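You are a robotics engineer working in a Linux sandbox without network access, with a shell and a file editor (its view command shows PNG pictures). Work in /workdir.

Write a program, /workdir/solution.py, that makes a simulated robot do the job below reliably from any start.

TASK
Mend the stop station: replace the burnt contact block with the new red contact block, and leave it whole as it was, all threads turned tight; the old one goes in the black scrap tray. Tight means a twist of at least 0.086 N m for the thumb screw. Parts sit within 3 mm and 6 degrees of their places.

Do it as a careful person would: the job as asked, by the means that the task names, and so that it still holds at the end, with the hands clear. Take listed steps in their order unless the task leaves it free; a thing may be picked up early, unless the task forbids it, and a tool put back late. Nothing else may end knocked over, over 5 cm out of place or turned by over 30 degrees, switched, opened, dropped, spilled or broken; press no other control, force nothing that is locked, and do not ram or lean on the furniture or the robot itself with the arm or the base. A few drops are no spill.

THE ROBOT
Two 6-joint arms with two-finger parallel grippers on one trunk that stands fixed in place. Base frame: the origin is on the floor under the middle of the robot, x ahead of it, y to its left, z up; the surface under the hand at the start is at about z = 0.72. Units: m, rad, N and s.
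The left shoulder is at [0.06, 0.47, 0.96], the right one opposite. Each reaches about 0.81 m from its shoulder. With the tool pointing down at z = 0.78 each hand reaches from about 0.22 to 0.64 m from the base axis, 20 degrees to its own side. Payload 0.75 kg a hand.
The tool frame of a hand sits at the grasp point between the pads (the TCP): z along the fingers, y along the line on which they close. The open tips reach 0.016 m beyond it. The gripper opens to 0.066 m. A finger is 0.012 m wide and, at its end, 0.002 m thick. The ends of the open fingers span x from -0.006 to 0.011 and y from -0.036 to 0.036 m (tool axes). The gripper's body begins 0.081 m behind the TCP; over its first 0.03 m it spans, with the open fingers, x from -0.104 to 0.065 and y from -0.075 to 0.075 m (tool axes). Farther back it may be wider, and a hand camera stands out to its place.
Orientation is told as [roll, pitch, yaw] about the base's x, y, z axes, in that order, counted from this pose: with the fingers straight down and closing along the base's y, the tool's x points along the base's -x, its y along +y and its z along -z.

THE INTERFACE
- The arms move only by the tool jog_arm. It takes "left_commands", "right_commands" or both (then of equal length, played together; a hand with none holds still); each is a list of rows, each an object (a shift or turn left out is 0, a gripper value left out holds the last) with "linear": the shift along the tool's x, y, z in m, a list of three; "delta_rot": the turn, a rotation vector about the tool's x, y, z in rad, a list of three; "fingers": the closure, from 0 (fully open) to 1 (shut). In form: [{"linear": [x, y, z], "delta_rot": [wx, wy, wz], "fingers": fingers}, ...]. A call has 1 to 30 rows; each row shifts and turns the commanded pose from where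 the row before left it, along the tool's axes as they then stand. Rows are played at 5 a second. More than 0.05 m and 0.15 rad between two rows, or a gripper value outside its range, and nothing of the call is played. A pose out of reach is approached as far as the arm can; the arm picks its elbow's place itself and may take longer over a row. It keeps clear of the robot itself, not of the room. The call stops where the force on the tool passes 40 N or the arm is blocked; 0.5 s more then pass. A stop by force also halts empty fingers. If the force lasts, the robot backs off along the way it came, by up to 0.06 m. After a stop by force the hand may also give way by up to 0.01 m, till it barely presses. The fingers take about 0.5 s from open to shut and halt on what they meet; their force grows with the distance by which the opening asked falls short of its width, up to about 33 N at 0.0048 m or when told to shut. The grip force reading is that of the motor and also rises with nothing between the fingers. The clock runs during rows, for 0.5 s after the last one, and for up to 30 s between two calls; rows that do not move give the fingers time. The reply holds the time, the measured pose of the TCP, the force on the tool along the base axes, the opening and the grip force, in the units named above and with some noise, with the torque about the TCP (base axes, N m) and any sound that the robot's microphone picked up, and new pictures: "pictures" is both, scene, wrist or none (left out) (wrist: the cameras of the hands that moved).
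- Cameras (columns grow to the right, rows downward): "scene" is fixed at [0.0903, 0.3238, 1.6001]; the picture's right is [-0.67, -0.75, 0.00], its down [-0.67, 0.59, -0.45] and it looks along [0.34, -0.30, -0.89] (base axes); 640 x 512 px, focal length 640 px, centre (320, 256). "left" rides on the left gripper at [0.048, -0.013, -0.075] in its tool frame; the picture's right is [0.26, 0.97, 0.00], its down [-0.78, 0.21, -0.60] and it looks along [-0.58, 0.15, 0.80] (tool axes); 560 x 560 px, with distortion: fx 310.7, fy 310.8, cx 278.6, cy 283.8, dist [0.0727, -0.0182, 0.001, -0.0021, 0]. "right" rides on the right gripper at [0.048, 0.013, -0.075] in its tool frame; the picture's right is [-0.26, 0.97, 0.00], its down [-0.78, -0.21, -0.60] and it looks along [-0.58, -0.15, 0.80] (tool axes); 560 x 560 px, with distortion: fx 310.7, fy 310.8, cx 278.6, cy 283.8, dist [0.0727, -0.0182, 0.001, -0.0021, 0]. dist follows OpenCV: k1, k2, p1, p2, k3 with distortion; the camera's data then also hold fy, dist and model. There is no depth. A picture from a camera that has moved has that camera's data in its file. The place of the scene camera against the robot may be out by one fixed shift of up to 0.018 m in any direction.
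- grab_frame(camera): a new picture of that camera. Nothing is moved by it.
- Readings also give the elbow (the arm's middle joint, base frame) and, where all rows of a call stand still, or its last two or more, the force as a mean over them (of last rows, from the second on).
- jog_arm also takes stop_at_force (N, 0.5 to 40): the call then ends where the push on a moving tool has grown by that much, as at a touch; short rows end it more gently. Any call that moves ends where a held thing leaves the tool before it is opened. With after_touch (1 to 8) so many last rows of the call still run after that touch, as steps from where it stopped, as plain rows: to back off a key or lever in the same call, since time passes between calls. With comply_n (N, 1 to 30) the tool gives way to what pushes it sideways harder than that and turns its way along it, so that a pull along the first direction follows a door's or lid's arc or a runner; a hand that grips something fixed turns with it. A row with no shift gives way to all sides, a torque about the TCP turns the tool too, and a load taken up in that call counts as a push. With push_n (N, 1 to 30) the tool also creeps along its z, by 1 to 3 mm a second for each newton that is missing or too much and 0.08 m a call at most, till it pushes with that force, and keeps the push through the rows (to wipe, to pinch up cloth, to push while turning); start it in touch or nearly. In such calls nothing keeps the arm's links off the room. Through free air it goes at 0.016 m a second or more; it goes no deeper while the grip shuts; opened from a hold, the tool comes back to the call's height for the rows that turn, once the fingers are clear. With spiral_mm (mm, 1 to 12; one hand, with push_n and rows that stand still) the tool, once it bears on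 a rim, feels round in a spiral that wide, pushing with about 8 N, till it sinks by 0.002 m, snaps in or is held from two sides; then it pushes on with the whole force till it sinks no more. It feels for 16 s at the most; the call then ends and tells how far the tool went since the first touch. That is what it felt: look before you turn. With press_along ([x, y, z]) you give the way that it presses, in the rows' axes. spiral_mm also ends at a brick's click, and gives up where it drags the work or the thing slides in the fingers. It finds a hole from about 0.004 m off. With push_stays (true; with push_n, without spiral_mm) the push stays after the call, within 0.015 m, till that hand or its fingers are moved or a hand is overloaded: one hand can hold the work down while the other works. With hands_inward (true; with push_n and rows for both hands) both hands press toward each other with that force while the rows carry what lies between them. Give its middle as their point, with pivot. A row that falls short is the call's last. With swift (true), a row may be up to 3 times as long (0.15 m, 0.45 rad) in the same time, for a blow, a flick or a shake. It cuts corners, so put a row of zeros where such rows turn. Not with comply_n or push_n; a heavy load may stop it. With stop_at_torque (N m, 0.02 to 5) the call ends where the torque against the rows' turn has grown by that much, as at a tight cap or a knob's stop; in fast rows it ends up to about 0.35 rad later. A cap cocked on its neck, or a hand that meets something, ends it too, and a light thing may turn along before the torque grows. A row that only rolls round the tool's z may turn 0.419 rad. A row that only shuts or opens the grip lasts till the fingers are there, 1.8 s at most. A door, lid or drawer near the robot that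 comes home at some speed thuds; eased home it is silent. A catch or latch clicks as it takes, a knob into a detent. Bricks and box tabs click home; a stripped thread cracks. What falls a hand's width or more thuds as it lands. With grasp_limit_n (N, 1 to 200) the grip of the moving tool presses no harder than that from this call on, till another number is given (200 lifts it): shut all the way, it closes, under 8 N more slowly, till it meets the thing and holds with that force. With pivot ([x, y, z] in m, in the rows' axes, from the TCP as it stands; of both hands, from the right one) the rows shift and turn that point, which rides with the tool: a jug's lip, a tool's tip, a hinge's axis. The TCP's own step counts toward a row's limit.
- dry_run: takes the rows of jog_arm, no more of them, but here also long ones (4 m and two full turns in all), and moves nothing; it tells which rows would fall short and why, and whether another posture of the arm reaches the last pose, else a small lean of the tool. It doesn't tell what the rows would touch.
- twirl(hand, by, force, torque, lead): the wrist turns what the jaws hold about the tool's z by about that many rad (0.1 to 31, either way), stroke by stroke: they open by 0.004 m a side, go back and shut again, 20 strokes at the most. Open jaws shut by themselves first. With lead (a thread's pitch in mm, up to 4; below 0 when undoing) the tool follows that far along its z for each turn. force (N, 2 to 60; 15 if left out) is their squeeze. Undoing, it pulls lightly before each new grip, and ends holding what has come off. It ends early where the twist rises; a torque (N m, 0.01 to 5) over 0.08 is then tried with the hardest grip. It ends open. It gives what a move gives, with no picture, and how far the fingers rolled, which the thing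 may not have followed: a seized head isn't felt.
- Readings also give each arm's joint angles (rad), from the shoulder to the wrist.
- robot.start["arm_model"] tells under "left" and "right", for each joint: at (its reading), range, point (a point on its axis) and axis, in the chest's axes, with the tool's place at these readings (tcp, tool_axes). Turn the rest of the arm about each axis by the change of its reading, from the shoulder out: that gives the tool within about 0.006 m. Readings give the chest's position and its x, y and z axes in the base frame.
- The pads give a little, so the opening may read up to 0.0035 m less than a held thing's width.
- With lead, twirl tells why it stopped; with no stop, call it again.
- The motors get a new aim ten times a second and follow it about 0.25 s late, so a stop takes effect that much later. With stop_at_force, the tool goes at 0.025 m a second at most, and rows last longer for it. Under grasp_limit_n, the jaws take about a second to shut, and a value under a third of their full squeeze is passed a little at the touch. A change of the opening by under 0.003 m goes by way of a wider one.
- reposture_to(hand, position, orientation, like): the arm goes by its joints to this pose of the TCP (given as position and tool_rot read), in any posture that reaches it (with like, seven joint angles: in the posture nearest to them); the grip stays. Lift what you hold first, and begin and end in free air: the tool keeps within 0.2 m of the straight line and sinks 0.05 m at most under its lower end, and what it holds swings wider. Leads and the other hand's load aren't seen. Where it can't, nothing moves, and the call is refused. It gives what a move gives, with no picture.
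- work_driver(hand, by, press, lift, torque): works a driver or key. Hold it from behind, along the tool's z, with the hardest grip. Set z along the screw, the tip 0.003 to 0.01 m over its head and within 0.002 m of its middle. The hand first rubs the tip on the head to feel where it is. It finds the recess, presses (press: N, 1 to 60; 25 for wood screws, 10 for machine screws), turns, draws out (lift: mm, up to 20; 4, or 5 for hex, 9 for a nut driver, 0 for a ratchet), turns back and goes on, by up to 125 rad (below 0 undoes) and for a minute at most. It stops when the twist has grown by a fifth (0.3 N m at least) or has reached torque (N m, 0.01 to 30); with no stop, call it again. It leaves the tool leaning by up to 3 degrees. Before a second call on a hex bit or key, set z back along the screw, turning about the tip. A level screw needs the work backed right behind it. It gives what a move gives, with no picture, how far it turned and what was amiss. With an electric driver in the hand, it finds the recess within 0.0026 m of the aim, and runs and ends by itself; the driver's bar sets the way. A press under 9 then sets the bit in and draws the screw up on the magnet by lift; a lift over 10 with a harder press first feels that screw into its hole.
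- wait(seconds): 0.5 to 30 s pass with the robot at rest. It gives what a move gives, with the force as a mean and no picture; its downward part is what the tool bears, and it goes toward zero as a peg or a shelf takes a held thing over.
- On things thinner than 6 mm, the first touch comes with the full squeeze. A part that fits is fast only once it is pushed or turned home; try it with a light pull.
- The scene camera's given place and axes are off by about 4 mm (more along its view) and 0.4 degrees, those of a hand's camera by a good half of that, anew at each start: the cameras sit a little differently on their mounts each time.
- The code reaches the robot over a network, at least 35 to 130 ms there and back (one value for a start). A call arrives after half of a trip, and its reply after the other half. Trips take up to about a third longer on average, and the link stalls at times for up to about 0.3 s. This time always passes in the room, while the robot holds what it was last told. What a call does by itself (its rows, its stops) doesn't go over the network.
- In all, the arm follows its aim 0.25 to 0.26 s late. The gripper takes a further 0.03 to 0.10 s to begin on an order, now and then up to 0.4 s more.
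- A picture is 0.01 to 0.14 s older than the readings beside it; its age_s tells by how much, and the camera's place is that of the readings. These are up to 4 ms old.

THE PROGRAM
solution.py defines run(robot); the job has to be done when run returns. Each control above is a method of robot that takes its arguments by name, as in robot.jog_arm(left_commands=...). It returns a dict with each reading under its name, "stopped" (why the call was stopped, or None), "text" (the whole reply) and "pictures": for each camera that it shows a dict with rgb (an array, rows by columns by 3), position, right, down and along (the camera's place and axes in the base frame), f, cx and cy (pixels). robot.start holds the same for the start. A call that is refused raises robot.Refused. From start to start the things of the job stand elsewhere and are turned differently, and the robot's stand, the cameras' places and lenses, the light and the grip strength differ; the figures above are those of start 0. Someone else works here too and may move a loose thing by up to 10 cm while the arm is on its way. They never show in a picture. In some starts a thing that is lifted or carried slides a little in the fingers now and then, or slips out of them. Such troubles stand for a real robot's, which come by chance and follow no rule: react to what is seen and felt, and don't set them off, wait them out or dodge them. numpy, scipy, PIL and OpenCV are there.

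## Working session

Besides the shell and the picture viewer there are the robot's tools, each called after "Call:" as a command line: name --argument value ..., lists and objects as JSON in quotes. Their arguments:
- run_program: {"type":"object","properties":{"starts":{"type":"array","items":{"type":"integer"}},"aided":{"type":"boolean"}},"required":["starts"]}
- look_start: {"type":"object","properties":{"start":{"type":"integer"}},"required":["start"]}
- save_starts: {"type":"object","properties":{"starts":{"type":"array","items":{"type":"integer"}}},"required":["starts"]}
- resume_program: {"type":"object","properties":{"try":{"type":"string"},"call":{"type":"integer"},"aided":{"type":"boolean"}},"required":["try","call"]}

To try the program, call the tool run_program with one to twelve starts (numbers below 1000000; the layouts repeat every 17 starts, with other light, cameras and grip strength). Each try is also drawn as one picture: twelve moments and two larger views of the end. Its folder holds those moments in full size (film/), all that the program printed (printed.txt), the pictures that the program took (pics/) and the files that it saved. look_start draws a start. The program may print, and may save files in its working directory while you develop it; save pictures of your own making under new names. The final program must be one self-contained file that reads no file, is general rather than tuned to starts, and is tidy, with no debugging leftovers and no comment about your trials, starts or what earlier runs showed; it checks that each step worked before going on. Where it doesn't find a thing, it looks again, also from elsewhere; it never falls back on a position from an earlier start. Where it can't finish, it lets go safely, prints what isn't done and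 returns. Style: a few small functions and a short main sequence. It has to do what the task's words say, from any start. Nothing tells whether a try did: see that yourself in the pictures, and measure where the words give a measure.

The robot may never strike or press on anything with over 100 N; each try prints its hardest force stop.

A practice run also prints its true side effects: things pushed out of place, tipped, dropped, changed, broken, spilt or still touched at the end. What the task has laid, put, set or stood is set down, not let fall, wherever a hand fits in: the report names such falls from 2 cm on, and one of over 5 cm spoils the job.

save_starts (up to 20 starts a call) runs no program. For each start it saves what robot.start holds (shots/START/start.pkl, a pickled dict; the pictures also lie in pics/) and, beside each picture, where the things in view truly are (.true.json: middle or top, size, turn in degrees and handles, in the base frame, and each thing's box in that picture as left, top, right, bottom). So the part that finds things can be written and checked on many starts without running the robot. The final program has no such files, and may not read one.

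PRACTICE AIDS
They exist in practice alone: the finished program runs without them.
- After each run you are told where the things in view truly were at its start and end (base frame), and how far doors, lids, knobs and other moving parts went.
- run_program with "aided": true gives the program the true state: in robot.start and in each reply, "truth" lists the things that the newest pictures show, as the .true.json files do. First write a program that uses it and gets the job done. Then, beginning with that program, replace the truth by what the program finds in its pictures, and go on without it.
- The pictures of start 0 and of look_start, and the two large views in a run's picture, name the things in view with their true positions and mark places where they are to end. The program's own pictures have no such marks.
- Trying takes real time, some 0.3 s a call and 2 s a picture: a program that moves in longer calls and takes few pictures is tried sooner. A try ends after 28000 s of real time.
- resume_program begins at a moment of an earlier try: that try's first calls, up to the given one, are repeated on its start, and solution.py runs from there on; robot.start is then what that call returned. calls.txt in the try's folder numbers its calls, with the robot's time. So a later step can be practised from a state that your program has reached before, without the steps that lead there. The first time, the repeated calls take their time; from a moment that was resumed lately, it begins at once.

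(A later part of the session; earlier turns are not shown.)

```bash
cd /workdir; ls; cat tmp/tight.sh; sh tmp/tight.sh runs/052_* 2>&1 | head -150
```

```text
dev
dev_v1
dev_v2
dev_v3
dev_v4
dev_v5
log.txt
mk.sh
pics
runs
shots
solution.py
start0
tmp
# per tighten step: true screw angle before each stroke, and the stroke (F full, t test, p pull; * stopped)
for r in "$@"; do echo $r; awk '/STEP/{if(t&&l)print "   "l; l=""; t=($4=="tighten")} t&&/look/&&/screw/{a=$NF} t&&/screw_rise/{l=l" ["$3" "a"]"} t&&/TROUBLE/{l=l" TROUBLE"} t&&/ stroke /{k=($3>5)?"F":($3>0.8)?"p":"t"; if(k=="F"&&$NF!="STOP"&&$7>1.5) l=l"."; else l=l" "a k ($NF=="STOP"?"*"$5:"")}' $r/log.txt; done
runs/052_start1004
    [5.25 -5].... 173F -142F -98t -125F*5.17 -42t*0.10 -43p -56t*0.07 [0.0 -56]
    [4.75 -8].... 175F -139F -93t -121F*5.47 -44t*0.47 -47p -48t*0.04 [-0.25 -48]
    [5.5 6].... -170F -124F -79t -106F*5.07 -28t*0.03 -28p -29t*0.03 [0.5 -28]
    [5.75 4].... -172F -128F -83t -110F*4.81 -20t*0.06 -21p -34t*0.02 [0.75 -34]
    [0.0 -56] -56t*0.03 -56p -59t*0.17 [0.25 -59]
    [0.0 -48] -48t*0.02 -48p -49t*0.04 [-0.25 -48]
    [0.5 -28] -28t*0.03 -28p -31t*0.05 [0.5 -31]
    [0.75 -34] -34t*0.04 -35p -36t*0.02 [0.75 -35]
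runs/052_start1006
    [5.25 -1].... 179F -134F -88t -116F*5.44 -36t*0.00 -37p -38t*0.41 [0.25 -40]
    [4.5 -7].... 173F -142F -97t -126F*5.00 -30t*0.24 -42p -43t*0.16 [-0.25 -44]
    [5.5 -6].... 178F -136F -91t -118F*5.48 -69t*0.05 -72p -83t*0.02 [0.5 -83]
    [5.75 -7].... 176F -138F -93t -121F*5.12 -43t*0.05 -44p -45t*0.02 [0.75 -46]
    [0.25 -39] -39t*0.08 -39p -40t*0.03 [0.25 -40]
    [-0.25 -43] -43t*0.08 -44p -45t*0.17 [-0.25 -48]
    [0.75 -83] -83t*0.01 -85p -86t*0.03 [0.5 -85]
    [0.75 -45] -45t*0.03 -45p -47t*0.03 [0.75 -47]
runs/052_start1007
    [4.25 -3]... 134F -180F -134t -161F -115t -143F*5.22 -39t*0.04 -40p -41t*0.06 [-0.5 -41]
    [5.0 -1].... -175F -129F -84t -111F*5.28 -51t*0.05 -50p -51t*0.03 [-0.25 -51]
    [6.0 -2].... -179F -133F -89t -116F*5.22 -37t -47F*0.92 -51t*0.16 -52p -52t*0.20 [1.0 -54]
    [5.75 -12].... 171F -143F -96t -124F*5.01 -55t*0.04 -58p -62t*0.06 [0.75 -63]
    [-0.5 -41] -41t*0.06 -41p -42t*0.05 [-0.5 -42]
    [0.25 -50] -50t*0.03 -50p -52t*0.04 [0.25 -51]
    [1.0 -54] -54F*0.30 -40t*0.09 -45p -53t*0.13 [1.0 -53]
    [0.75 -63] -63t*0.07 -63p -64t*0.08 [0.75 -64]
runs/052_start1010
    [4.5 -10].... 169F -146F -101t -130F -49t*0.09 -48p -49t*0.12 [-0.25 -49]
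    [4.75 -8].... 173F -142F -98t -126F*5.38 -45t*0.02 -45p -46t*0.38 [-0.5 -48]
    [5.5 -1].... -179F -134F -89t -117F -69t*0.41 -89p -96t*0.10 [0.25 -96]
    [5.25 -6].... 174F -140F -95t -123F*5.04 -34t*0.13 -35p -44t*0.05 [0.5 -44]
    [-0.25 -50] -50t -53F*2.15 -54t*0.16 -55p -56t*0.26 [-0.25 -57]
    [-0.5 -48] -48t*0.04 -48p -49t*0.05 [-0.5 -50]
    [0.5 -96] -96t*0.10 -96p -98t*0.07 [0.25 -98]
    [0.5 -45] -45t*0.03 -45p -46t*0.06 [0.5 -46]
```

```bash
cd /workdir; cat dev/f_job.py
```

```text
# ---------------------------------------------------------------- the job

STANDS = [(0, (0.3, 0.5)), (0, (0.3, 0.3)), (0, (0.42, 0.25)), (0, (0.32, 0.05)), (1, (0.34, 0.0))]


def loose_block(name, shape):
    faces = tuple(block_faces(shape))
    return Thing(name, spread=SMALL, leans=(0, 10, 20, 25, 30), faces=faces, **faces[0])


def by_the_ends(thing):
    """A block as it is gripped the long way."""
    length = np.ptp(thing.points[:, 1])
    return replace(thing, yaws=(0, np.pi), width=length - MM, opening=length + 9 * MM)


class Job:
    """The hands, the things, and the steps; each step can be begun again after a trouble."""

    def __init__(self, robot):
        self.hands = self.left, self.right = Hand(robot, 'left'), Hand(robot, 'right')
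        self.left.other, self.right.other = self.right, self.left
        self.lid = Thing('lid', LID, LARGE, period=2 * np.pi, height=75, yaws=(0,), width=0.03, opening=0.045)
        self.plate = Thing('plate', PLATE, LARGE, height=56, yaws=(np.pi / 2,), width=0.055, squeeze=18)
        self.new, self.burnt = loose_block('new block', block('red')), loose_block('burnt block', BURNT)
        self.base, self.tray = Thing('base', BOSSES + PLATE, LARGE), Thing('tray', TRAY, SMALL)
        self.station, self.on_table, self.caught = self.lid, [self.lid], set(SCREWS)
        self.home = self.free = self.seat = self.sound = None

    def refresh(self, thing):
        """Looks for a thing, unless its place is known."""
        if not thing.sure:
            find(self.hands, thing, [other for other in self.on_table if other not in (thing, self.tray)])

    def find_things(self):
        for thing in (self.new, self.tray):
            self.refresh(thing)
            self.on_table += [thing] * (thing not in self.on_table)

    def calibrate(self):
        calibrate(self.hands, self.lid)
        self.home, self.lid.sure = self.lid.place, True

    def survey(self):
        self.refresh(self.lid)
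        self.free = survey([(self.hands[k], point, EYES[0]) for k, point in STANDS], self.lid)

    def free_places(self, thing, yaws, margin):
        """The places for a thing, and the room at each, with a margin round the other things of the job."""
        others = [other for other in self.on_table if other is not thing]
        return free_places(self.free & np.all([other.beside(FIELD, margin) for other in others], 0), thing, yaws)

    def overreach(self, places):
        """By how much the station, at these places (x, y, yaw), lies beyond what the hands reach."""
        def at(x, y):
            spun = (x + 1j * y) * MM * np.exp(1j * places[:, 2])
            return places[:, :2] + np.c_[spun.real, spun.imag]

        far = [np.minimum(*(hand.distance(at(*screw)) for hand in self.hands)) - 0.592 for screw in SCREWS]
        near = [TRUNK_FRONT + 0.085 - at(*screw)[:, 0] for screw in SCREWS]
        return np.max([*far, *near, self.right.distance(at(50, 0)) - 0.705, self.left.distance(at(0, 0)) - 0.58], 0)

    def slide_station(self, place):
        """Slides the shut station over the table by the collar of its middle button."""
        hand, lid = self.left, self.lid
        grasp(hand, lid, grip_on(hand, lid, lid), lid)
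        hold, lid.sure = inv(hand.pose) @ lid.place, False
        hand.move(raised(lid.place, 3 * MM) @ inv(hold), 0.002)
        hand.settle(raised(place, 3 * MM) @ inv(hold), 4.5 * MM, 0.006)
        hand.move(place @ inv(hold), 0.002)
        hand.load, hand.hold = lid, hold
        release(hand, 0)
        look(hand, lid)

    def draw_station_near(self):
        self.refresh(self.lid)
        now = np.r_[self.lid.place[:2, 3], yaw_of(self.lid.place)]
        if self.overreach(now[None])[0] > 0:
            self.survey()
            places, room = self.free_places(self.lid, now[2] + np.arange(-24, 25, 6) * DEG, 0.012)
            beyond = self.overreach(places)
            cost = np.linalg.norm((places - now) * [1, 1, 0.1], axis=1)
            cost += 2 * np.maximum(0.012 - room, 0) + 3 * np.maximum(beyond + 0.012, 0)
            self.slide_station(cheapest(places, cost, (room > 4 * MM) & (beyond < -3 * MM), 'station'))

    def slide_station_back(self):
        self.refresh(self.lid)
        moved = difference(self.lid.place, self.home)
        if np.linalg.norm(moved[:2]) > 0.02 or abs(moved[5]) > 10 * DEG:
            self.slide_station(self.home)

    def screw_hand(self, screw):
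        self.refresh(self.lid)
        left, right = (hand.distance(self.lid.at(*screw, 0)) for hand in self.hands)
        return self.left if left < max(0.57, right) else self.right

    def undo(self, screw):
        """Turns a screw till it is out of its thread; it stays in the lid."""
        hand, lid = self.screw_hand(screw), self.lid
        rise = np.clip(screw_rise(hand, lid, screw) - 1, 0, TRAVEL)
        reach_screw(hand, lid, screw, -1)
        for k in range(min(8, 2 + int((TRAVEL - rise) / PITCH * 2 * np.pi / STROKE))):
            rise, _ = stroke(hand, lid, screw, rise, roll_rows(-STROKE), 18 if k else FULL)
        if screw_rise(hand, lid, screw) < 0.6 * TRAVEL:
            raise Trouble('the screw has not come up')
        self.caught.discard(screw)

    def tighten(self, screw):
        hand, lid = self.screw_hand(screw), self.lid
        rise, resists = np.clip(screw_rise(hand, lid, screw), 0, TRAVEL), False
        reach_screw(hand, lid, screw, 1)
        for _ in range(13):
            if (resists or rise < PITCH) and pull_tight(hand, lid, screw, rise):
                break
            rise, resists = stroke(hand, lid, screw, rise, roll_rows(STROKE), stop_at_torque=0.9 * TIGHT)
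        else:
            raise Trouble('the screw does not get tight')
        if screw_rise(hand, lid, screw) > 0.4 * TRAVEL:
            raise Trouble('the screw has not gone down')

    def shut(self):
        """Whether the lid sits on the base. Each time that it comes to, its screws catch in their threads."""
        lid = self.lid
        if self.station is self.base and self.left.load is not lid:
            self.refresh(lid)
            if seated(lid, self.base):
                lid.rest, lid.fallen, self.station, self.caught = 0, False, lid, set(SCREWS)
                self.on_table = [thing for thing in self.on_table if thing not in (lid, self.base)] + [lid]
        return self.station is lid

    def lower_lid(self):
        carry(self.left, self.base.place)
        push_home(self.left, self.base, np.eye(4), 11.5, 5)
        look(self.left, self.lid)

    def take(self, thing):
        """Gets the lid or the plate into the left hand."""
        if self.left.load is not thing:
            self.refresh(thing)
            grasp(self.left, thing, grip_on(self.left, thing, self.station), thing)
            if thing is self.station:
                self.base.place, self.base.sure, self.station = thing.level, True, self.base
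                self.on_table.append(self.base)
            lift(self.left, thing)

    def storing_place(self, thing):
        """A free place near the left arm, and out of the right arm's way, for the lid or the plate."""
        now = np.r_[self.station.place[:2, 3], yaw_of(self.station.place)]
        places, room = self.free_places(thing, now[2] + np.arange(-45, 91, 15) * DEG, 0.022)
        cost = np.linalg.norm((places - now) * [1, 1, 0.08], axis=1) + 12 * np.maximum(0.02 - room, 0)
        handy = (abs(self.left.distance(places) - 0.38) < 0.14) & (self.right.distance(places) > 0.86)
        return cheapest(places, cost, handy & (room > 4 * MM), thing.name)

    def meeting_place(self, thing):
        """A free place for a block that one hand reaches upright, and the other by leaning along the block."""
        places, room = self.free_places(thing, [hand.bearing((0.35, 0)) + np.pi / 2 for hand in self.hands], 8 * MM)
        by_left = places[:, 2] == places[0, 2]
        left, right = (hand.distance(places) for hand in self.hands)
        leaning, straight = np.where(by_left, [left, right], [right, left])
        cost = 8 * np.maximum(0.028 - room, 0) + np.maximum(left, 0.56) + 0.5 * np.maximum(right, 0.56)
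        handy = (leaning < 0.645) & (straight < 0.575) & (places[:, 0] > TRUNK_FRONT + 0.095)
        return cheapest(places, cost, handy & (room > 8 * MM), thing.name)

    def put_down(self, hand):
        thing = hand.load
        place = self.storing_place(thing) if thing in (self.lid, self.plate) else self.meeting_place(thing)
        try:
            place = landing(hand, place, self.station, thing.leans)
            carry(hand, place)
            if thing is self.lid and gone(scene(hand), self.base):
                self.lower_lid()
                raise Trouble('the base has come up with the lid')
            set_down(hand, place)
        except Trouble:
            self.free &= np.linalg.norm(FIELD - place[:3, 3], axis=2) > 0.01
            raise
        self.on_table += [thing] * (thing not in self.on_table)
        look(hand, thing)

    def lay_aside(self, thing):
        if thing.place is None:
            thing.place, thing.sure = self.base.level, True
        self.take(thing)
        self.put_down(self.left)

    def take_lid_off(self):
        if self.shut():
            for screw in sorted(self.caught):
                self.undo(screw)
        self.lay_aside(self.lid)

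    def take_back(self, thing):
        """Gets the lid or the plate squarely into the left hand; if it lies askew it is first laid flat."""
        self.refresh(self.base)
        self.refresh(thing)
        if thing.askew:
            self.lay_aside(thing)
        self.take(thing)

    def find_burnt_seat(self):
        """Tells the two red seats apart: only the sound block has a white plunger."""
        hand, base = self.left, self.base
        base.shape = open_base(hidden=RED_SEATS)
        self.refresh(base)
        local = upright([-0.04, 0, 0.1], np.pi / 2)
        hand.hover(base.place @ local)
        hand.fingers(OPEN)
        view = approach(hand, base, local, (10,))
        plungers = [apply(base.place, box(2, 2, 34, 34, x)) for x in RED_SEATS]
        white = view.sample(view.layer('white'), np.array(plungers))[0].mean(1)
        if white.min() > 0.6 * white.max():
            raise Trouble('the burnt block cannot be told from the sound one')
        burnt, sound = np.array(RED_SEATS)[white.argsort()]
        self.seat, self.sound = pose(p=np.array([burnt, 0, SEAT_FLOOR]) * MM), sound
        base.shape = open_base([sound], [burnt])

    def pull_burnt(self):
        hand, base, burnt = self.left, self.base, self.burnt
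        if burnt.place is not None:
            return
        self.refresh(base)
        hold_down(self.right, base, self.seat)
        seated = replace(burnt, leans=(0,), place=base.place @ self.seat)
        grasp(hand, seated, grip_on(hand, seated, base), base)
        start = hand.pose
        for _ in range(4):
            if hand.pose[2, 3] < start[2, 3] + 9 * MM:
                hand.move(raised(start, 0.013), 0.002)
        if 'pop' not in hand.heard + self.right.heard:
            hand.move(start, 0.002)
            raise Trouble('the burnt block does not come out')
        burnt.place, burnt.sure, base.shape = hand.pose @ inv(start) @ seated.place, True, open_base([self.sound])
        self.right.state = 'busy'
        lift(hand, burnt)

    def fetch(self, hand, thing):
        """Gets a block into a hand; if that has no proper grip on it there, the block is first moved."""
        if thing not in (hand.load, hand.other.load):
            self.refresh(thing)
            for way, taker in product((thing, by_the_ends(thing)), (hand, hand.other)):
                grip = grip_on(taker, way, self.station)
                if grip is not None:
                    break
            grasp(taker, way, grip, thing)
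            lift(taker, thing)
        holder = hand if hand.load is thing else hand.other
        if holder is not hand or hand.span > thing.opening:
            self.put_down(holder)
            grasp(hand, thing, grip_on(hand, thing, self.station), thing)
            lift(hand, thing)

    def in_tray(self, hand):
        middle = on_table(*self.tray.place[:2, 3], hand.bearing(self.tray.place[:3, 3]) + np.pi / 2)
        return landing(hand, middle, self.station, (*hand.load.leans, 40))

    def scrap_burnt(self):
        burnt, tray = self.burnt, self.tray
        self.refresh(tray)
        hand = self.left if self.left.distance(tray.place[:3, 3]) < 0.675 else self.right
        self.fetch(hand, burnt)
        carry(hand, self.in_tray(hand))
        look(hand, tray, 0.03)
        set_down(hand, self.in_tray(hand), 4 * MM)
        if rust_in(hand.view(), tray) < 120:
            burnt.sure = False
            raise Trouble('the burnt block does not show in the tray')
        self.on_table = [thing for thing in self.on_table if thing is not burnt]

    def fit_new(self):
        hand, base, new = self.left, self.base, self.new
        self.refresh(base)
        self.refresh(new)
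        if new.shape is not new.faces[0]['shape']:
            raise Trouble('the new block has fallen over')
        self.fetch(hand, new)
        seat = inv(base.place) @ landing(hand, base.place @ self.seat, base)
        carry(hand, base.place @ seat)
        approach(hand, base, seat, (45, 19, 11))
        push_home(hand, base, seat, SEAT_RIM - SEAT_FLOOR, 10)
        base.shape = open_base(RED_SEATS)
        self.on_table.remove(new)

    def fit_plate(self):
        hand, base = self.left, self.base
        self.take_back(self.plate)
        carry(hand, base.place)
        approach(hand, base, np.eye(4), (50, 13))
        push_home(hand, base, np.eye(4), 7.5, 4)
        look(hand, self.plate)
        if not seated(self.plate, base):
            raise Trouble('the plate does not sit flat on the base')
        base.shape, base.place = BOSSES + PLATE, self.plate.place
        self.on_table.remove(self.plate)

    def fit_lid(self):
        hand, base = self.left, self.base
        if not self.shut():
            self.take_back(self.lid)
            far, near = (pose(p=[0, y, 0]) for y in (0.088, -0.1))
            aside = far if hand.distance((base.place @ far)[:3, 3]) < 0.58 else near
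            carry(hand, base.place @ aside)
            approach(hand, base, aside, (52,))
            self.lower_lid()
        if not self.shut():
            raise Trouble('the lid does not sit flat on the base')

    def back_off(self):
        """After a trouble: lets go of what is not being carried, and rises clear."""
        for hand in self.hands:
            if hand.state != 'parked':
                hand.jog([STILL] * 5)
                if hand.lost:
                    hand.load.sure, hand.load.fallen = False, True
                    release(hand, -hand.load.points[:, 2].min())
                if not hand.load and hand.gap > 2 * MM:
                    hand.fingers(min(hand.gap + 0.01, OPEN))
                hand.rise(hand.pose[2, 3] + 0.02, 0.005)
                hand.rise(carry_height(hand) if hand.load else CLEAR)

    def insist(self, step, *args):
        """Does a step, trying again after a trouble. False if it can't be done."""
        for attempt in range(6):
            try:
                if attempt:
                    self.back_off()
                step(*args)
                return True
            except (Trouble, self.left.robot.Refused) as trouble:
                print('Trouble:', trouble)
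        return False

    def leave(self):
        """Sets down what the hands still hold, and takes them clear."""
        self.back_off()
        for hand in self.hands:
            if hand.load:
                self.put_down(hand)
            hand.park()


def cheapest(places, cost, allowed, name):
    if not allowed.any():
        raise Trouble(f'there is no free place for the {name}')
    return on_table(*places[allowed][cost[allowed].argmin()])


def run(robot):
    job = Job(robot)
    steps = [('find the station', job.calibrate),
             ('find the new block and the tray', job.find_things),
             ('draw the station into reach', job.draw_station_near),
             *(('undo a screw', job.undo, screw) for screw in SCREWS),
             ('find room on the table', job.survey),
             ('take the lid off', job.take_lid_off),
             ('take the plate off', job.lay_aside, job.plate),
             ('find the burnt block', job.find_burnt_seat),
             ('pull the burnt block', job.pull_burnt),
             ('put the burnt block in the tray', job.scrap_burnt),
             ('fit the new block', job.fit_new),
             ('put the plate back', job.fit_plate),
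             ('put the lid back', job.fit_lid),
             *(('tighten a screw', job.tighten, screw) for screw in 2 * SCREWS),
             ('slide the station back', job.slide_station_back)]
    while steps and job.insist(*steps[0][1:]):
        steps.pop(0)
    job.insist(job.leave)
    print('Not done: ' + '; '.join(step[0] for step in steps) if steps else 'Done.')
```

```bash
cd /workdir; cat dev/e_hand.py
```

```text
# ---------------------------------------------------------------- handling things

CARRY = 0.075                       # height of a carried thing's underside over the table
OFF_PAD = pose(p=[-3 * MM, 0, 0])   # from the middle of the pads to the tool's frame
HEAD_TOP, HEAD_GRIP, HEAD_OPEN = 72, 79, 0.025
PITCH, TRAVEL, STROKE = 0.8, 5, 5.5
TIGHT = 0.086                       # the twist, N m, from which a screw counts as tight


def approach(hand, thing, local, heights):
    """Brings the tool, or its load, down by steps (mm) to a pose in a thing's frame, measuring the thing at each."""
    for height in heights:
        target = thing.place @ raised(local, height * MM) @ inv(hand.hold)
        hand.settle(hand.drawn_in(target) if height > 15 else target, (0.6 + height / 25) * MM, (6 + height / 3) * MM)
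        if height == 0:
            hand.relax()
        view = look(hand, thing, 0.03 * (height > 40))
    return view


def handiest(hand, groups, tool_for, station):
    """From the first group with a choice in reach, the one that keeps the gripper's broad side nearest the station."""
    def cost(choice):
        tool = tool_for(choice)
        roll = wrap(yaw_of(tool) - hand.bearing(tool[:3, 3]))
        return np.linalg.norm((apply(tool, [-0.1, 0, 0]) - station.place[:3, 3])[:2]) + 0.04 * abs(roll)

    for spare, group in product((8 * MM, 1 * MM), groups):
        choices = [c for c in group if all(hand.reaches(hand.farther(tool_for(c), by)) for by in (spare, -spare))]
        if choices:
            return min(choices, key=cost)
    return None


def grip_on(hand, thing, station):
    """The tool's pose in a thing's frame at which the hand can grip it, as squarely as it may; or None."""
    def grip(yaw, lean, righted):
        tilt = rot(righted * difference(inv(thing.place) @ thing.level, np.eye(4))[3:])
        return pose(tilt, [0, 0, thing.height * MM]) @ upright([0, 0, 0], yaw) @ pose(rot([0, lean * DEG, 0])) @ OFF_PAD

    groups = ([grip(yaw, sign * lean, righted) for yaw in thing.yaws for sign in (1, -1)]
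              for lean in thing.leans for righted in (0, 0.35, 0.7, 1)[:4 if thing.askew else 1])
    return handiest(hand, groups, lambda grip: thing.place @ grip, station)


def landing(hand, place, station, leans=(0,)):
    """The pose in which the hand can set its load down on a place, tipping it as little as it may."""
    groups = ([turned(place, flip) @ pose(rot([sign * lean * DEG, 0, 0]))
               for flip in np.arange(len(hand.load.yaws)) * np.pi for sign in (1, -1)] for lean in leans)
    choice = handiest(hand, groups, lambda choice: choice @ inv(hand.hold), station)
    if choice is None:
        raise Trouble(f'the place for the {hand.load.name} is out of reach')
    return choice


def grasp(hand, thing, grip, guide):
    """Shuts the fingers on a thing, steering by a guide: the thing itself, or what it sits in."""
    if grip is None:
        raise Trouble(f'the {thing.name} is out of reach')
    inside = inv(guide.place) @ thing.place
    above = thing.place @ raised(grip, 0.05)
    hand.hover(above, max(above[2, 3], CLEAR))
    hand.fingers(thing.opening)
    approach(hand, guide, inside @ grip, (45, 20, 0))
    thing.place = guide.place @ inside
    hand.fingers(0, thing.squeeze)
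    if abs(hand.gap - thing.width) > 3 * MM:
        raise Trouble(f'the fingers missed the {thing.name}')
    hand.span = hand.gap


def carry_height(hand):
    """The height of the tool at which its load clears the things on the table."""
    return hand.pose[2, 3] + TABLE + CARRY - apply(hand.pose @ hand.hold, hand.load.points)[:, 2].min()


def lift(hand, thing):
    hand.load, hand.hold = thing, inv(hand.pose) @ thing.place
    hand.rise(hand.pose[2, 3] + 0.015, 0.003)
    hand.rise(carry_height(hand), 0.012)
    picture(hand)


def carry(hand, place):
    hand.hover(place @ inv(hand.hold), carry_height(hand))


def release(hand, rest):
    """Opens the fingers and draws them up; the load then rests with its frame this high over the table."""
    thing = hand.load
    thing.place, thing.rest = hand.pose @ hand.hold, rest
    hand.load, hand.hold = None, np.eye(4)
    hand.fingers(max(thing.opening, hand.span + 8 * MM))
    hand.rise(hand.pose[2, 3] + 0.035, 0.007)


def set_down(hand, place, floor=0):
    """Lowers the load until a floor (so high over the table) bears it, and lets go."""
    thing = hand.load
    place = raised(place, TABLE + floor - apply(place, thing.points)[:, 2].min())
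    carry(hand, place)
    hand.move(raised(place, 0.012) @ inv(hand.hold), 0.012)
    hand.move(raised(place, 0.001) @ inv(hand.hold), 0.003)
    hand.press(4)
    if (hand.pose @ hand.hold)[2, 3] > place[2, 3] + 7 * MM:
        raise Trouble(f'the {thing.name} met something on its way down')
    release(hand, floor - thing.points[:, 2].min())
    thing.fallen = False


def push_home(hand, base, seat, mouth, force):
    """Steps the load down into a seat, which begins to guide it at the height of its mouth (mm), and lets go."""
    def stands_off(height):
        return 'snap' not in hand.heard and (hand.pose @ hand.hold - base.place @ seat)[2, 3] > height

    thing, hand.heard = hand.load, ''
    hand.settle(raised(base.place @ seat, (mouth + 4) * MM) @ inv(hand.hold), 0.5 * MM, 0.004)
    for height in np.arange(mouth + 2.5, -0.6, -1.5) * MM:
        for _ in range(4):
            hand.move(raised(base.place @ seat, height) @ inv(hand.hold), 0.001)
            if not stands_off(height + 2.5 * MM):
                break
        else:
            raise Trouble(f'the {thing.name} jams on its way in')
    hand.press(force)
    if stands_off(2.5 * MM):
        raise Trouble(f'the {thing.name} does not go home')
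    release(hand, seat[2, 3])


def seated(thing, base):
    """Whether the lid or the plate sits flat on the base."""
    miss = difference(thing.place, base.place)
    return np.linalg.norm(miss[:2]) < 0.02 and abs(miss[2]) < 3 * MM and np.linalg.norm(miss[3:5]) < 2 * DEG


def rust_in(view, tray):
    """How much (square mm) of the tray's inside shows the colour of the burnt block."""
    inside = np.dstack(np.meshgrid(np.arange(-44, 45), np.arange(-32, 33), [18])) * MM
    rust, shows = view.sample(view.layer('rust'), apply(tray.place, inside))
    return ((rust > 40) & shows).sum()


def leaning_in(hand, base, seat):
    """A pose in the base's frame with the fingertips on the blue block, a bent wrist, and room over a seat."""
    def cost(tool):
        pressed = raised(base.place @ tool, -5 * MM)
        if not hand.reaches(pressed):
            return np.inf
        joints = hand.joints_for(pressed)
        apart = abs(apply(inv(seat) @ tool, np.vstack([RAIL, PADDLE])))[:, None, :2] - [[0.08, 0.022], [0.028, 0.104]]
        room = np.linalg.norm(np.maximum(apart, 0), axis=2).min()
        return 0.03 * abs(joints[3]) - 0.15 * min(joints[4], 0.5) - 2 * min(room, 0.035)

    turns = [rot([0, 0, yaw * DEG]) @ rot([0, -lean * DEG, 0]) @ DOWN @ rot([0, 0, roll * DEG])
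             for roll in (0, 45, -45) for lean in (45, 38, 31) for yaw in range(135, 226, 15)]
    return min((pose(R, np.array([51, -10, 32]) * MM - R @ [7.5 * MM, 0, 16.4 * MM]) for R in turns), key=cost)


def hold_down(hand, base, seat):
    """Presses the base to the table with shut fingers, so that the other hand can pull a block from a seat."""
    place, local = base.place, leaning_in(hand, base, seat)
    hand.other.park()
    hand.rise(HIGH)
    hand.move(hand.drawn_in(raised(base.place @ local, 0.16)))
    approach(hand, base, local, (70,))
    hand.fingers(0)
    approach(hand, base, local, (25, 7))
    for height in (4, 1.5, -0.5):
        hand.move(raised(base.place @ local, height * MM), 0.002)
    hand.press(8, push_stays=True)
    if hand.pose[2, 3] < (base.place @ local)[2, 3] - 6 * MM:
        raise Trouble('the fingers slid off the blue block')
    hand.state, base.place = 'pressing', place


def screw_rise(hand, lid, screw):
    """How far (mm) a screw's head stands over the lid: the height at which its far rim shows against the yellow."""
    inward = np.arctan2(-screw[1] / 26, -screw[0] / 95)
    tools = [upright(np.r_[screw, 105] * MM, inward + turn * DEG) @ pose(p=[0.012, 0, 0]) for turn in (0, 35, -35)]
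    local = next((tool for tool in tools if hand.reaches(hand.drawn_in(lid.place @ tool))), tools[0])
    hand.hover(lid.place @ local)
    hand.fingers(OPEN)
    hand.settle(hand.drawn_in(lid.place @ local), 3 * MM, 0.02)
    view = look(hand, lid, 0.03)
    away = np.array(screw) * MM - apply(inv(lid.place), view.camera[:3, 3])[:2]
    a, rises = np.meshgrid(np.arctan2(away[1], away[0]) + np.linspace(-0.8, 0.8, 21), np.arange(-3, 15, 0.25))
    inner, outer = (view.sample(view.layer('yellow'), apply(lid.place, MM * np.dstack(
        [screw[0] + r * np.cos(a), screw[1] + r * np.sin(a), HEAD_TOP + rises])))[0] for r in (7.4, 8.6))
    return rises[(outer - inner).mean(1).argmax(), 0]


def over_screw(hand, lid, screw, height, way):
    """The tool over a screw, its wrist wound up for a stroke (way 1 tightens, -1 undoes)."""
    point = lid.at(*screw, height)
    return upright(point, hand.bearing(point) + way * STROKE / 2)


def reach_screw(hand, lid, screw, way):
    hand.hover(over_screw(hand, lid, screw, HEAD_GRIP, way))
    hand.fingers(HEAD_OPEN)
    hand.settle(over_screw(hand, lid, screw, HEAD_GRIP + 22, way), 1.5 * MM, 0.02)


def stroke(hand, lid, screw, rise, rows, squeeze=30, **stop):
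    """Grips a screw's head, rolls, lets go and winds back. Gives the screw's new rise, and whether it resisted."""
    look(hand, lid)
    target = upright(lid.at(*screw, HEAD_GRIP + rise), yaw_of(hand.pose))
    if not hand.near(target, 1.5 * MM):
        hand.settle(target, 0.9 * MM)
        hand.relax()
    before, angle = hand.joints[5], sum(row['delta_rot'][2] for row in rows)
    stopped = hand.jog([grip_row(0)] + rows + [STILL], grasp_limit_n=squeeze, **stop)['stopped']
    if stopped:
        hand.lead, angle = np.zeros(6), abs(hand.joints[5] - before)
    if not 0.012 < hand.gap < 0.018 or (stopped and 'torque' not in stopped):
        raise Trouble('the fingers lost the screw')
    hand.play([grip_row(HEAD_OPEN)] + roll_rows(-angle))
    return np.clip(rise - PITCH * angle / (2 * np.pi), 0, TRAVEL), bool(stopped)


def pull_tight(hand, lid, screw, rise):
    """Turns a screw that resists on till the fingers slip. Gives whether it then bears the twist asked for."""
    def resists():
        return stroke(hand, lid, screw, rise, roll_rows(0.035) * 14, stop_at_torque=1.1 * TIGHT)[1]

    if not resists():
        return False
    stroke(hand, lid, screw, rise, roll_rows(0.15) * 6)
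    return resists()
```

```bash
cd /workdir; cat dev/c_arm.py; cat dev/dbg.py
```

```text
# ---------------------------------------------------------------- moving

JOINTS = [0, 1, 3, 4, 5, 6]
STICK = np.array([2.5, 29, 7, 2.6, 2.8, 2.8]) * 1e-3        # by how much a joint's aim must lead before it moves
MISREAD = np.array([1.2, 0.5, 0.7, 3, 1.7, 2]) * DEG        # by how much a joint's reading is usually off
RAIL, PADDLE = box(20, 80, -91, -89), box(22, 28, -111, -81, -82)       # the gripper's wide parts, in the tool frame
TRUNK_FRONT, TRUNK_TOP = 0.19, 0.875
OPEN, FULL = 0.066, 200
STILL = {'linear': [0, 0, 0]}
CLEAR, HIGH = TABLE + 0.125, TABLE + 0.25                   # heights over the things at hand, and over the furniture
EYES = [(0.08, 0, 0.33), (0.22, 0.08, 0.36), (0, -0.08, 0.33), (0.14, -0.03, 0.24), (0.03, 0.03, 0.23)]


def grip_row(gap):
    return {'fingers': float(np.clip(1 - gap / OPEN, 0, 1))}


def roll_rows(angle):
    n = int(abs(angle) / 0.41) + 1
    return [{'delta_rot': [0, 0, angle / n]}] * n


class Hand:
    """One arm. Its poses are true ones: its joints' readings are corrected by what its camera has shown."""

    def __init__(self, robot, side):
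        self.robot, self.side, self.other = robot, side, None
        model, chest = robot.start['arm_model'][side], np.array(robot.start['chest position'])
        self.zero, self.limits = np.array(model['at'])[JOINTS], np.array(model['range'])[JOINTS]
        self.points, self.axes = np.array(model['point'])[JOINTS] + chest, np.array(model['axis'])[JOINTS]
        self.axes /= np.linalg.norm(self.axes, axis=1)[:, None]
        self.home = pose(Rotation.from_matrix(np.array(model['tool_axes']).T).as_matrix(), model['tcp'] + chest)
        self.limits += np.outer([0.05, 0.025, 0.25, 0.05, 0.05, 0.05], [1, -1])
        self.limits[3], self.limits[4, 0] = (-1.6, 1.6), 0.25               # a straight wrist would flip over
        self.shoulder, self.offsets, self.lead = self.points[1], np.zeros(6), np.zeros(6)
        self.load, self.hold, self.span, self.state, self.heard = None, np.eye(4), 0, 'busy', ''
        self.note(robot.start)
        self.mount = inv(self.pose) @ View(robot.start['pictures'][side]).camera

    def note(self, reply):
        """Takes in the readings of a reply."""
        turn = Rotation.from_euler('xyz', reply[self.side + '_tool_rot']).as_matrix()
        read = pose(turn @ DOWN, reply[self.side + '_position'])
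        self.joints = self.solve(read, np.array(reply[self.side + '_joint angles'])[JOINTS])
        self.gap, self.upthrust = reply[self.side + '_finger_gap'], reply[self.side + '_ft_force'][2]
        self.heard += str(reply.get('heard') or '')
        return reply

    @property
    def pose(self):
        return self.forward(self.joints + self.offsets)[0]

    def bearing(self, point):
        return np.arctan2(point[1] - self.shoulder[1], point[0] - self.shoulder[0])

    def distance(self, points):
        return np.linalg.norm(np.asarray(points)[..., :2] - self.shoulder[:2], axis=-1)

    def forward(self, joints):
        """The tool's pose at these joint angles, and its Jacobian."""
        T, axes, points = np.eye(4), [], []
        for R, axis, point in zip(rot(self.axes * (joints - self.zero)[:, None]), self.axes, self.points):
            axes.append(T[:3, :3] @ axis)
            points.append(apply(T, point))
            T = T @ pose(R, point - R @ point)
        T = T @ self.home
        return T, np.vstack([np.cross(axes, T[:3, 3] - points).T, np.transpose(axes)])

    def solve(self, target, joints):
        for _ in range(25):
            T, J = self.forward(joints)
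            miss = difference(target, T)
            if abs(miss).max() < 1e-6:
                break
            step = np.linalg.solve(J.T @ J + 1e-5 * np.eye(6), J.T @ miss)
            joints = joints + step / max(1, abs(step).max() / 0.4)
        return joints

    def joints_for(self, target):
        """The joint readings for a pose; None where it is out of reach."""
        bearing = self.bearing(target[:3, 3])
        swing, roll = bearing * self.axes[0, 2], wrap(yaw_of(target) - bearing) * np.sign(self.axes[5, 2])
        true = self.solve(target, np.array([swing, 0.5, 1.4, 0, 1.2, roll]))
        joints = true - self.offsets
        fits = ((joints > self.limits[:, 0]) & (joints < self.limits[:, 1])).all()
        return joints if fits and abs(difference(target, self.forward(true)[0])).max() < 1e-4 else None

    def reaches(self, target):
        """Whether a pose is in reach, with the gripper clear of the trunk."""
        joints = self.joints_for(target)
        if joints is None:
            return False
        body = apply(self.forward(joints)[0], np.vstack([RAIL, PADDLE * [0.7, 0.5, 1]]))
        return ((body[:, 0] > TRUNK_FRONT) | (body[:, 2] > TRUNK_TOP)).all()

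    def farther(self, target, by):
        """A pose moved straight away from the shoulder."""
        return pose(p=rot([0, 0, self.bearing(target[:3, 3])]) @ [by, 0, 0]) @ target

    @property
    def lost(self):
        """Whether the fingers have come together since they took up their load."""
        return self.load is not None and abs(self.gap - self.span) > 4 * MM

    def jog(self, rows, **options):
        self.state = 'busy'
        return self.note(self.robot.jog_arm(**{self.side + '_commands': rows}, **options))

    def play(self, rows, **options):
        """Plays rows that must not be cut short."""
        for i in range(0, len(rows), 30):
            stopped = self.jog(rows[i:i + 30], **options)['stopped']
            if stopped:
                self.lead = np.zeros(6)
                raise Trouble(f'the {self.side} hand was {stopped}')

    def follow(self, path):
        """Plays a list of aims, the first of which is the present one."""
        steps = [inv(a) @ b for a, b in zip(path, path[1:])]
        self.play([{'linear': T[:3, 3].tolist(), 'delta_rot': rotvec(T[:3, :3]).tolist()} for T in steps])

    def move(self, target, step=0.03):
        """Goes straight to a pose, leading each joint by as much as its friction holds it back."""
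        goal = self.joints_for(target)
        if goal is None:
            raise Trouble(f'the {self.side} hand cannot reach {target[:3, 3].round(3)}')
        stick = STICK * [1, self.distance(apply(target, [0, 0, -0.12])), 1, 1, 1, 1]  # the shoulder's grows with reach
        aim = goal + stick * np.clip((goal - self.joints) / 1.5e-3, -1, 1)
        first, last = self.forward(self.joints + self.lead)[0], self.forward(aim)[0]
        turn = (aim[0] - self.joints[0]) * self.axes[0, 2] + (aim[5] - self.joints[5]) * self.axes[5, 2]
        turn += wrap(yaw_of(last) - yaw_of(first) - turn)
        rest = difference(last, nudged(first, np.r_[0, 0, 0, 0, 0, turn]))
        step *= min(1, goal[2] / 1.4, max(self.joints[2], 0.3) / 1.4)       # a stretched elbow has to turn faster
        n = int(max(np.linalg.norm(rest[:3]) / step, (abs(turn) + np.linalg.norm(rest[3:])) / 0.13)) + 1
        self.follow([nudged(nudged(first, np.r_[0, 0, 0, 0, 0, turn * t]), rest * t) for t in np.linspace(0, 1, n + 1)])
        self.lead = np.clip(aim - self.joints, -stick, stick)
        if not self.near(target, 0.03):
            raise Trouble(f'the {self.side} hand fell short of {target[:3, 3].round(3)}')

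    def near(self, target, slack):
        miss = difference(target, self.pose)
        return np.linalg.norm(miss[:3]) < slack and np.linalg.norm(miss[3:]) < slack / 0.07

    def settle(self, target, slack=0.7 * MM, step=0.007):
        """Moves to a pose and corrects until the readings agree with it, or the tool comes to rest on something."""
        for tries in range(6):
            if self.near(target, slack) or (tries and self.upthrust > 15):
                return
            self.move(target, step)

    def relax(self):
        """Takes the lead off the joints, so that they do not creep on."""
        self.follow([self.forward(self.joints + self.lead)[0], self.forward(self.joints)[0]])
        self.lead = np.zeros(6)

    def press(self, force, **options):
        """Creeps straight down until the tool, or what it holds, presses with this force."""
        self.play([STILL] * 10, push_n=force, press_along=(-self.pose[2, :3]).tolist(), **options)

    def drawn_in(self, target):
        """The pose, drawn toward the shoulder till it is in reach."""
        nearer = (self.farther(target, -5 * MM * k) for k in range(60))
        return next((T for T in nearer if self.joints_for(T) is not None), target)

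    def rise(self, z, step=0.03):
        if self.pose[2, 3] < z - 5 * MM:
            self.move(self.drawn_in(raised(self.pose, z - self.pose[2, 3])), step)

    def hover(self, target, z=CLEAR):
        """Goes up to a clear height, and across to over a pose."""
        self.other.park()
        self.rise(z)
        self.move(self.drawn_in(raised(target, z - target[2, 3])), 0.015 if self.load else 0.03)

    def overlook(self, point, eye=EYES[0]):
        """Goes to where the camera has a point in view; the eye is told as (back, aside, up) from the point."""
        self.other.park()
        back = max(min(eye[0], self.distance(point) - 0.2), 0.03)
        for more in np.arange(0, 0.4, 0.02):
            sight = rot([0, 0, self.bearing(point)]) @ [back + more, -eye[1], -eye[2]]
            lean = np.arctan2(np.hypot(*sight[:2]), eye[2]) - 19 * DEG
            R = rot([0, 0, np.arctan2(sight[1], sight[0])]) @ rot([0, -lean, 0]) @ DOWN
            target = pose(R, np.r_[point[:2], TABLE] - sight - R @ self.mount[:3, 3])
            if self.reaches(target):
                break
        self.rise(CLEAR)
        self.move(target)

    def park(self):
        if self.state == 'busy':
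            self.rise(CLEAR)
            self.rise(HIGH)
            self.move(upright([self.shoulder[0] + 0.27, self.shoulder[1], HIGH + 0.07], 0))
            self.state = 'parked'

    def fingers(self, gap, squeeze=FULL):
        self.play([grip_row(gap)], grasp_limit_n=squeeze)

    def view(self):
        """A new picture from the hand."""
        view = View(self.jog([STILL] * 2, pictures='wrist')['pictures'][self.side])
        view.camera = self.pose @ self.mount
        for hand in (self,) if self.other.state == 'parked' else (self, self.other):
            view.covers += [apply(inv(view.camera) @ hand.pose, body) for body in finger_bodies(hand.gap)]
        return view


import pickle, time, copy, traceback
np.set_printoptions(precision=3, suppress=True, linewidth=220)
LOG=[]; FITS=[]; STATES=[]; NOW={'t':0,'step':'','truth':{}}; OUT=open('log.txt','w'); T0=time.time()
def say(*a): print('%6.1f'%NOW['t'],*a,file=OUT,flush=True)
def mmdeg(d): return np.round(np.array(d)*[1e3,1e3,1e3,57.3,57.3,57.3],1)
_note=Hand.note
def _n(self,reply):
    r=_note(self,reply); NOW['t']=reply['t']; self.reply=reply; NOW['gaps']=(reply['left_finger_gap'],reply['right_finger_gap'])
    if reply.get('heard') or reply.get('stopped'): say('    !',self.side,reply.get('heard') or '',(reply.get('stopped') or '')[:110])
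    return r
Hand.note=_n
_view=Hand.view
def _v(self):
    v=_view(self); r=self.reply; pic=dict(r['pictures'][self.side]); pic['rgb']=cv2.imencode('.jpg',pic['rgb'],[1,95])[1].tobytes(); v.k=len(LOG)
    LOG.append(dict(side=self.side,pic=pic,camera=v.camera.copy(),covers=v.covers,mount=self.mount.copy(),gap=self.gap,t=r['t'],truth=r.get('truth'),tag=NOW['step'],joints=self.joints,offsets=self.offsets))
    NOW['truth']={t['name']:t for t in sorted(r.get('truth') or [],key=lambda t:-np.linalg.norm(np.array(t.get('centre') or t.get('top'))[:2]-self.pose[:2,3]))}
    return v
Hand.view=_v
TRUE={'lid':'stop station lid','new block':'red contact block','burnt block':'burnt contact block','tray':'black scrap tray','base':'stop station base'}
def tr(name):
    t=NOW['truth'].get(TRUE.get(name)) or next((t for n,t in NOW['truth'].items() if name in n),None)
    s=NOW['truth'].get('thumb screw') if name=='lid' and t else None
    return '' if not t else 'true %s %s tilt %s'%(t.get('centre'),t.get('yaw'),t.get('tilt'))+(' screw %.0f'%((s['yaw']-t['yaw']+180)%360-180) if s else '')
_refit=refit
def refit(view,shape,place,spread):
    s,p=_refit(view,shape,place,spread); NOW['fit']=(s,mmdeg(difference(p,place))); FITS.append((getattr(view,'k',-1),shape,place,p,s,spread,len(view.covers))); return s,p
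_look=look
def look(hand,thing,*a):
    NOW['fit']=(-1,0); old=thing.place
    try: return _look(hand,thing,*a)
    finally: say('  look',len(LOG)-1,hand.side[0],thing.name,'%.2f'%NOW['fit'][0],mmdeg(difference(thing.place,old)),'at',np.round(thing.place[:3,3],3),'%.0f'%np.degrees(yaw_of(thing.place)),tr(thing.name))
_check=check_load
def check_load(hand,view):
    NOW['fit']=(-1,0); load=hand.load; old=hand.hold
    try: return _check(hand,view)
    finally: say('  held',len(LOG)-1,hand.side[0],load.name,'%.2f'%NOW['fit'][0],mmdeg(difference(hand.hold,old)) if hand.hold is not old else 'kept','gap %.1f'%(hand.gap*1e3),tr(load.name))
_spot=spot
def spot(view,thing,*a):
    ok=_spot(view,thing,*a); say('  spot',getattr(view,'k','scene'),thing.name,ok,'' if not ok else (np.round(thing.place[:3,3],3),round(np.degrees(yaw_of(thing.place)))),tr(thing.name)); return ok
def traced(f,fmt):
    def g(*a,**k):
        r=f(*a,**k); say('  '+f.__name__,fmt(r,*a)); return r
    return g
fit_joints=traced(fit_joints,lambda r,hands,*a:'%d %s %s'%(len(r),np.round(np.degrees(hands[0].offsets),1),np.round(np.degrees(hands[1].offsets),1)))
true_mount=traced(true_mount,lambda r,v,m,g:'%.2f %s'%(r[0],np.round((r[1]-m)[:3,3]*1e3,1)))
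screw_rise=traced(screw_rise,lambda r,*a:'%s view %d'%(r,len(LOG)-1))
_stroke=stroke
def stroke(h,lid,screw,rise,rows,*a,**k):
    NOW['j']=None; r=_stroke(h,lid,screw,rise,rows,*a,**k); say('  stroke %.2f rolled %.2f rise %.2f %s'%(sum(x['delta_rot'][2] for x in rows),NOW['rolled'],r[0],'STOP'*r[1])); return r
cheapest=traced(cheapest,lambda r,p,c,a,n:'%s %s %.0f cost %.3f of %d'%(n,np.round(r[:2,3],3),np.degrees(yaw_of(r)),c[a].min(),a.sum()))
grasp=traced(grasp,lambda r,h,t,g,*a:'%s %s gap %.1f off %s lean %.0f'%(h.side,t.name,h.gap*1e3,mmdeg(difference(inv(t.place)@h.pose,g)),np.degrees(np.arccos(-g[2,2]))))
gone=traced(gone,lambda r,v,t:'%s %.2f'%(r,bare_table(v)[1][~t.beside(FIELD,0)].mean()))
rust_in=traced(rust_in,lambda r,*a:'%s view %d'%(r,len(LOG)-1))
_jog=Hand.jog
def _j(self,rows,**k):
    j=self.joints[5]; r=_jog(self,rows,**k)
    if 'grasp_limit_n' in k: NOW['rolled']=abs(self.joints[5]-j)
    if 0: say('    twist',r[self.side+'_wrist_torque'],'gap %.1f grip %.0f'%(self.gap*1e3,r[self.side+'_gripper_force']))
    return r
Hand.jog=_j
pull_tight=traced(pull_tight,lambda r,*a:'%s'%r)
leaning_in=traced(leaning_in,lambda r,h,b,*a:'%s'%np.round(h.joints_for(b.place@r),2))
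_press=Hand.press
def _p(self,f,**k):
    a=self.pose; _press(self,f,**k); say('  press',self.side,f,mmdeg(difference(self.pose,a)),self.reply[self.side+'_ft_force'],'z %.1f'%(((self.pose@self.hold)[2,3]-TABLE)*1e3))
Hand.press=_p
_move=Hand.move
def _m(self,target,step=.03):
    _move(self,target,step)
    if step<.0025: say('    move',mmdeg(difference(self.pose,target)),self.reply[self.side+'_ft_force'])
Hand.move=_m
_init=Trouble.__init__
def _t(self,*a): _init(self,*a); say('TROUBLE',*a,'| gaps',NOW.get('gaps'))
Trouble.__init__=_t
_insist=Job.insist
RESUME=None
def snapshot(job):
    d={k:v for k,v in vars(job).items() if k not in('hands','left','right')}
    things={k:dict(vars(v)) for k,v in d.items() if isinstance(v,Thing) and k!='station'}
    name=lambda t: next((k for k in things if d[k] is t),None)
    return copy.deepcopy(dict(things=things,station=name(job.station),on_table=[name(t) for t in job.on_table],rest={k:v for k,v in d.items() if not isinstance(v,Thing) and k!='on_table'},
        hands=[dict(offsets=h.offsets,mount=h.mount,hold=h.hold,state=h.state,lead=h.lead,load=name(h.load)) for h in job.hands]))
def restore(job,s,reply):
    for k,v in s['things'].items(): vars(getattr(job,k)).update(v)
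    vars(job).update(s['rest']); job.station=getattr(job,s['station']); job.on_table=[getattr(job,k) for k in s['on_table']]
    for h,v in zip(job.hands,s['hands']): vars(h).update(v); h.load=v['load'] and getattr(job,v['load']); h.note(reply)
def _i(self,step,*args):
    k=NOW['k']=NOW.get('k',-1)+1
    if RESUME:
        if k<RESUME[1]: return True
        if k==RESUME[1]: restore(self,dict(pickle.load(open(f'/workdir/runs/{RESUME[0]}/log.pkl','rb'))['states'])[k],NOW['resumed'])
    NOW['step']=step.__name__; say('STEP',k,step.__name__,[getattr(a,'name',a) for a in args],'real %.0f cpu %.0f'%(time.time()-T0,time.process_time())); STATES.append((k,snapshot(self)))
    return _insist(self,step,*args)
Job.insist=_i
_run=run
def run(robot):
    if RESUME: NOW['resumed']=robot.start; robot.start=pickle.load(open(f'/workdir/runs/{RESUME[0]}/log.pkl','rb'))['start']
    try: _run(robot)
    except Exception: say(traceback.format_exc()); print(traceback.format_exc()[-600:])
    finally: say('END real %.0f cpu %.0f'%(time.time()-T0,time.process_time())); pickle.dump(dict(views=LOG,fits=FITS,states=STATES,start=robot.start),open('log.pkl','wb'))
DROPS={}; STOP=99
_play=Hand.play
def _pl(self,rows,**k):
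    far=np.linalg.norm(np.sum([r.get('linear',[0,0,0]) for r in rows],0)[:2])
    key=self.load and (self.load.name,NOW['step'])
    if key in DROPS and DROPS[key] and far>.1 and len(rows)>6:
        n=max(1,min(int(len(rows)*DROPS[key].pop(0)),len(rows)-3)); rows=[dict(r) for r in rows[:n+2]]
        rows[n].update(grip_row(self.load.width+.008)); _play(self,rows); self.fingers(0); self.lead=np.zeros(6)
        raise Trouble('INJECTED drop of '+self.load.name)
    return _play(self,rows,**k)
Hand.play=_pl
_i2=Job.insist
def _i3(self,step,*a): return NOW.get('k',-1)+1<STOP and _i2(self,step,*a)
Job.insist=_i3
SLIPS={}
_lift=lift
def lift(hand,thing):
    _lift(hand,thing); key=(thing.name,NOW['step'])
    if SLIPS.get(key):
        SLIPS[key]-=1; hand.fingers(hand.gap+.008); hand.fingers(0); raise Trouble('INJECTED slip of '+thing.name)
```

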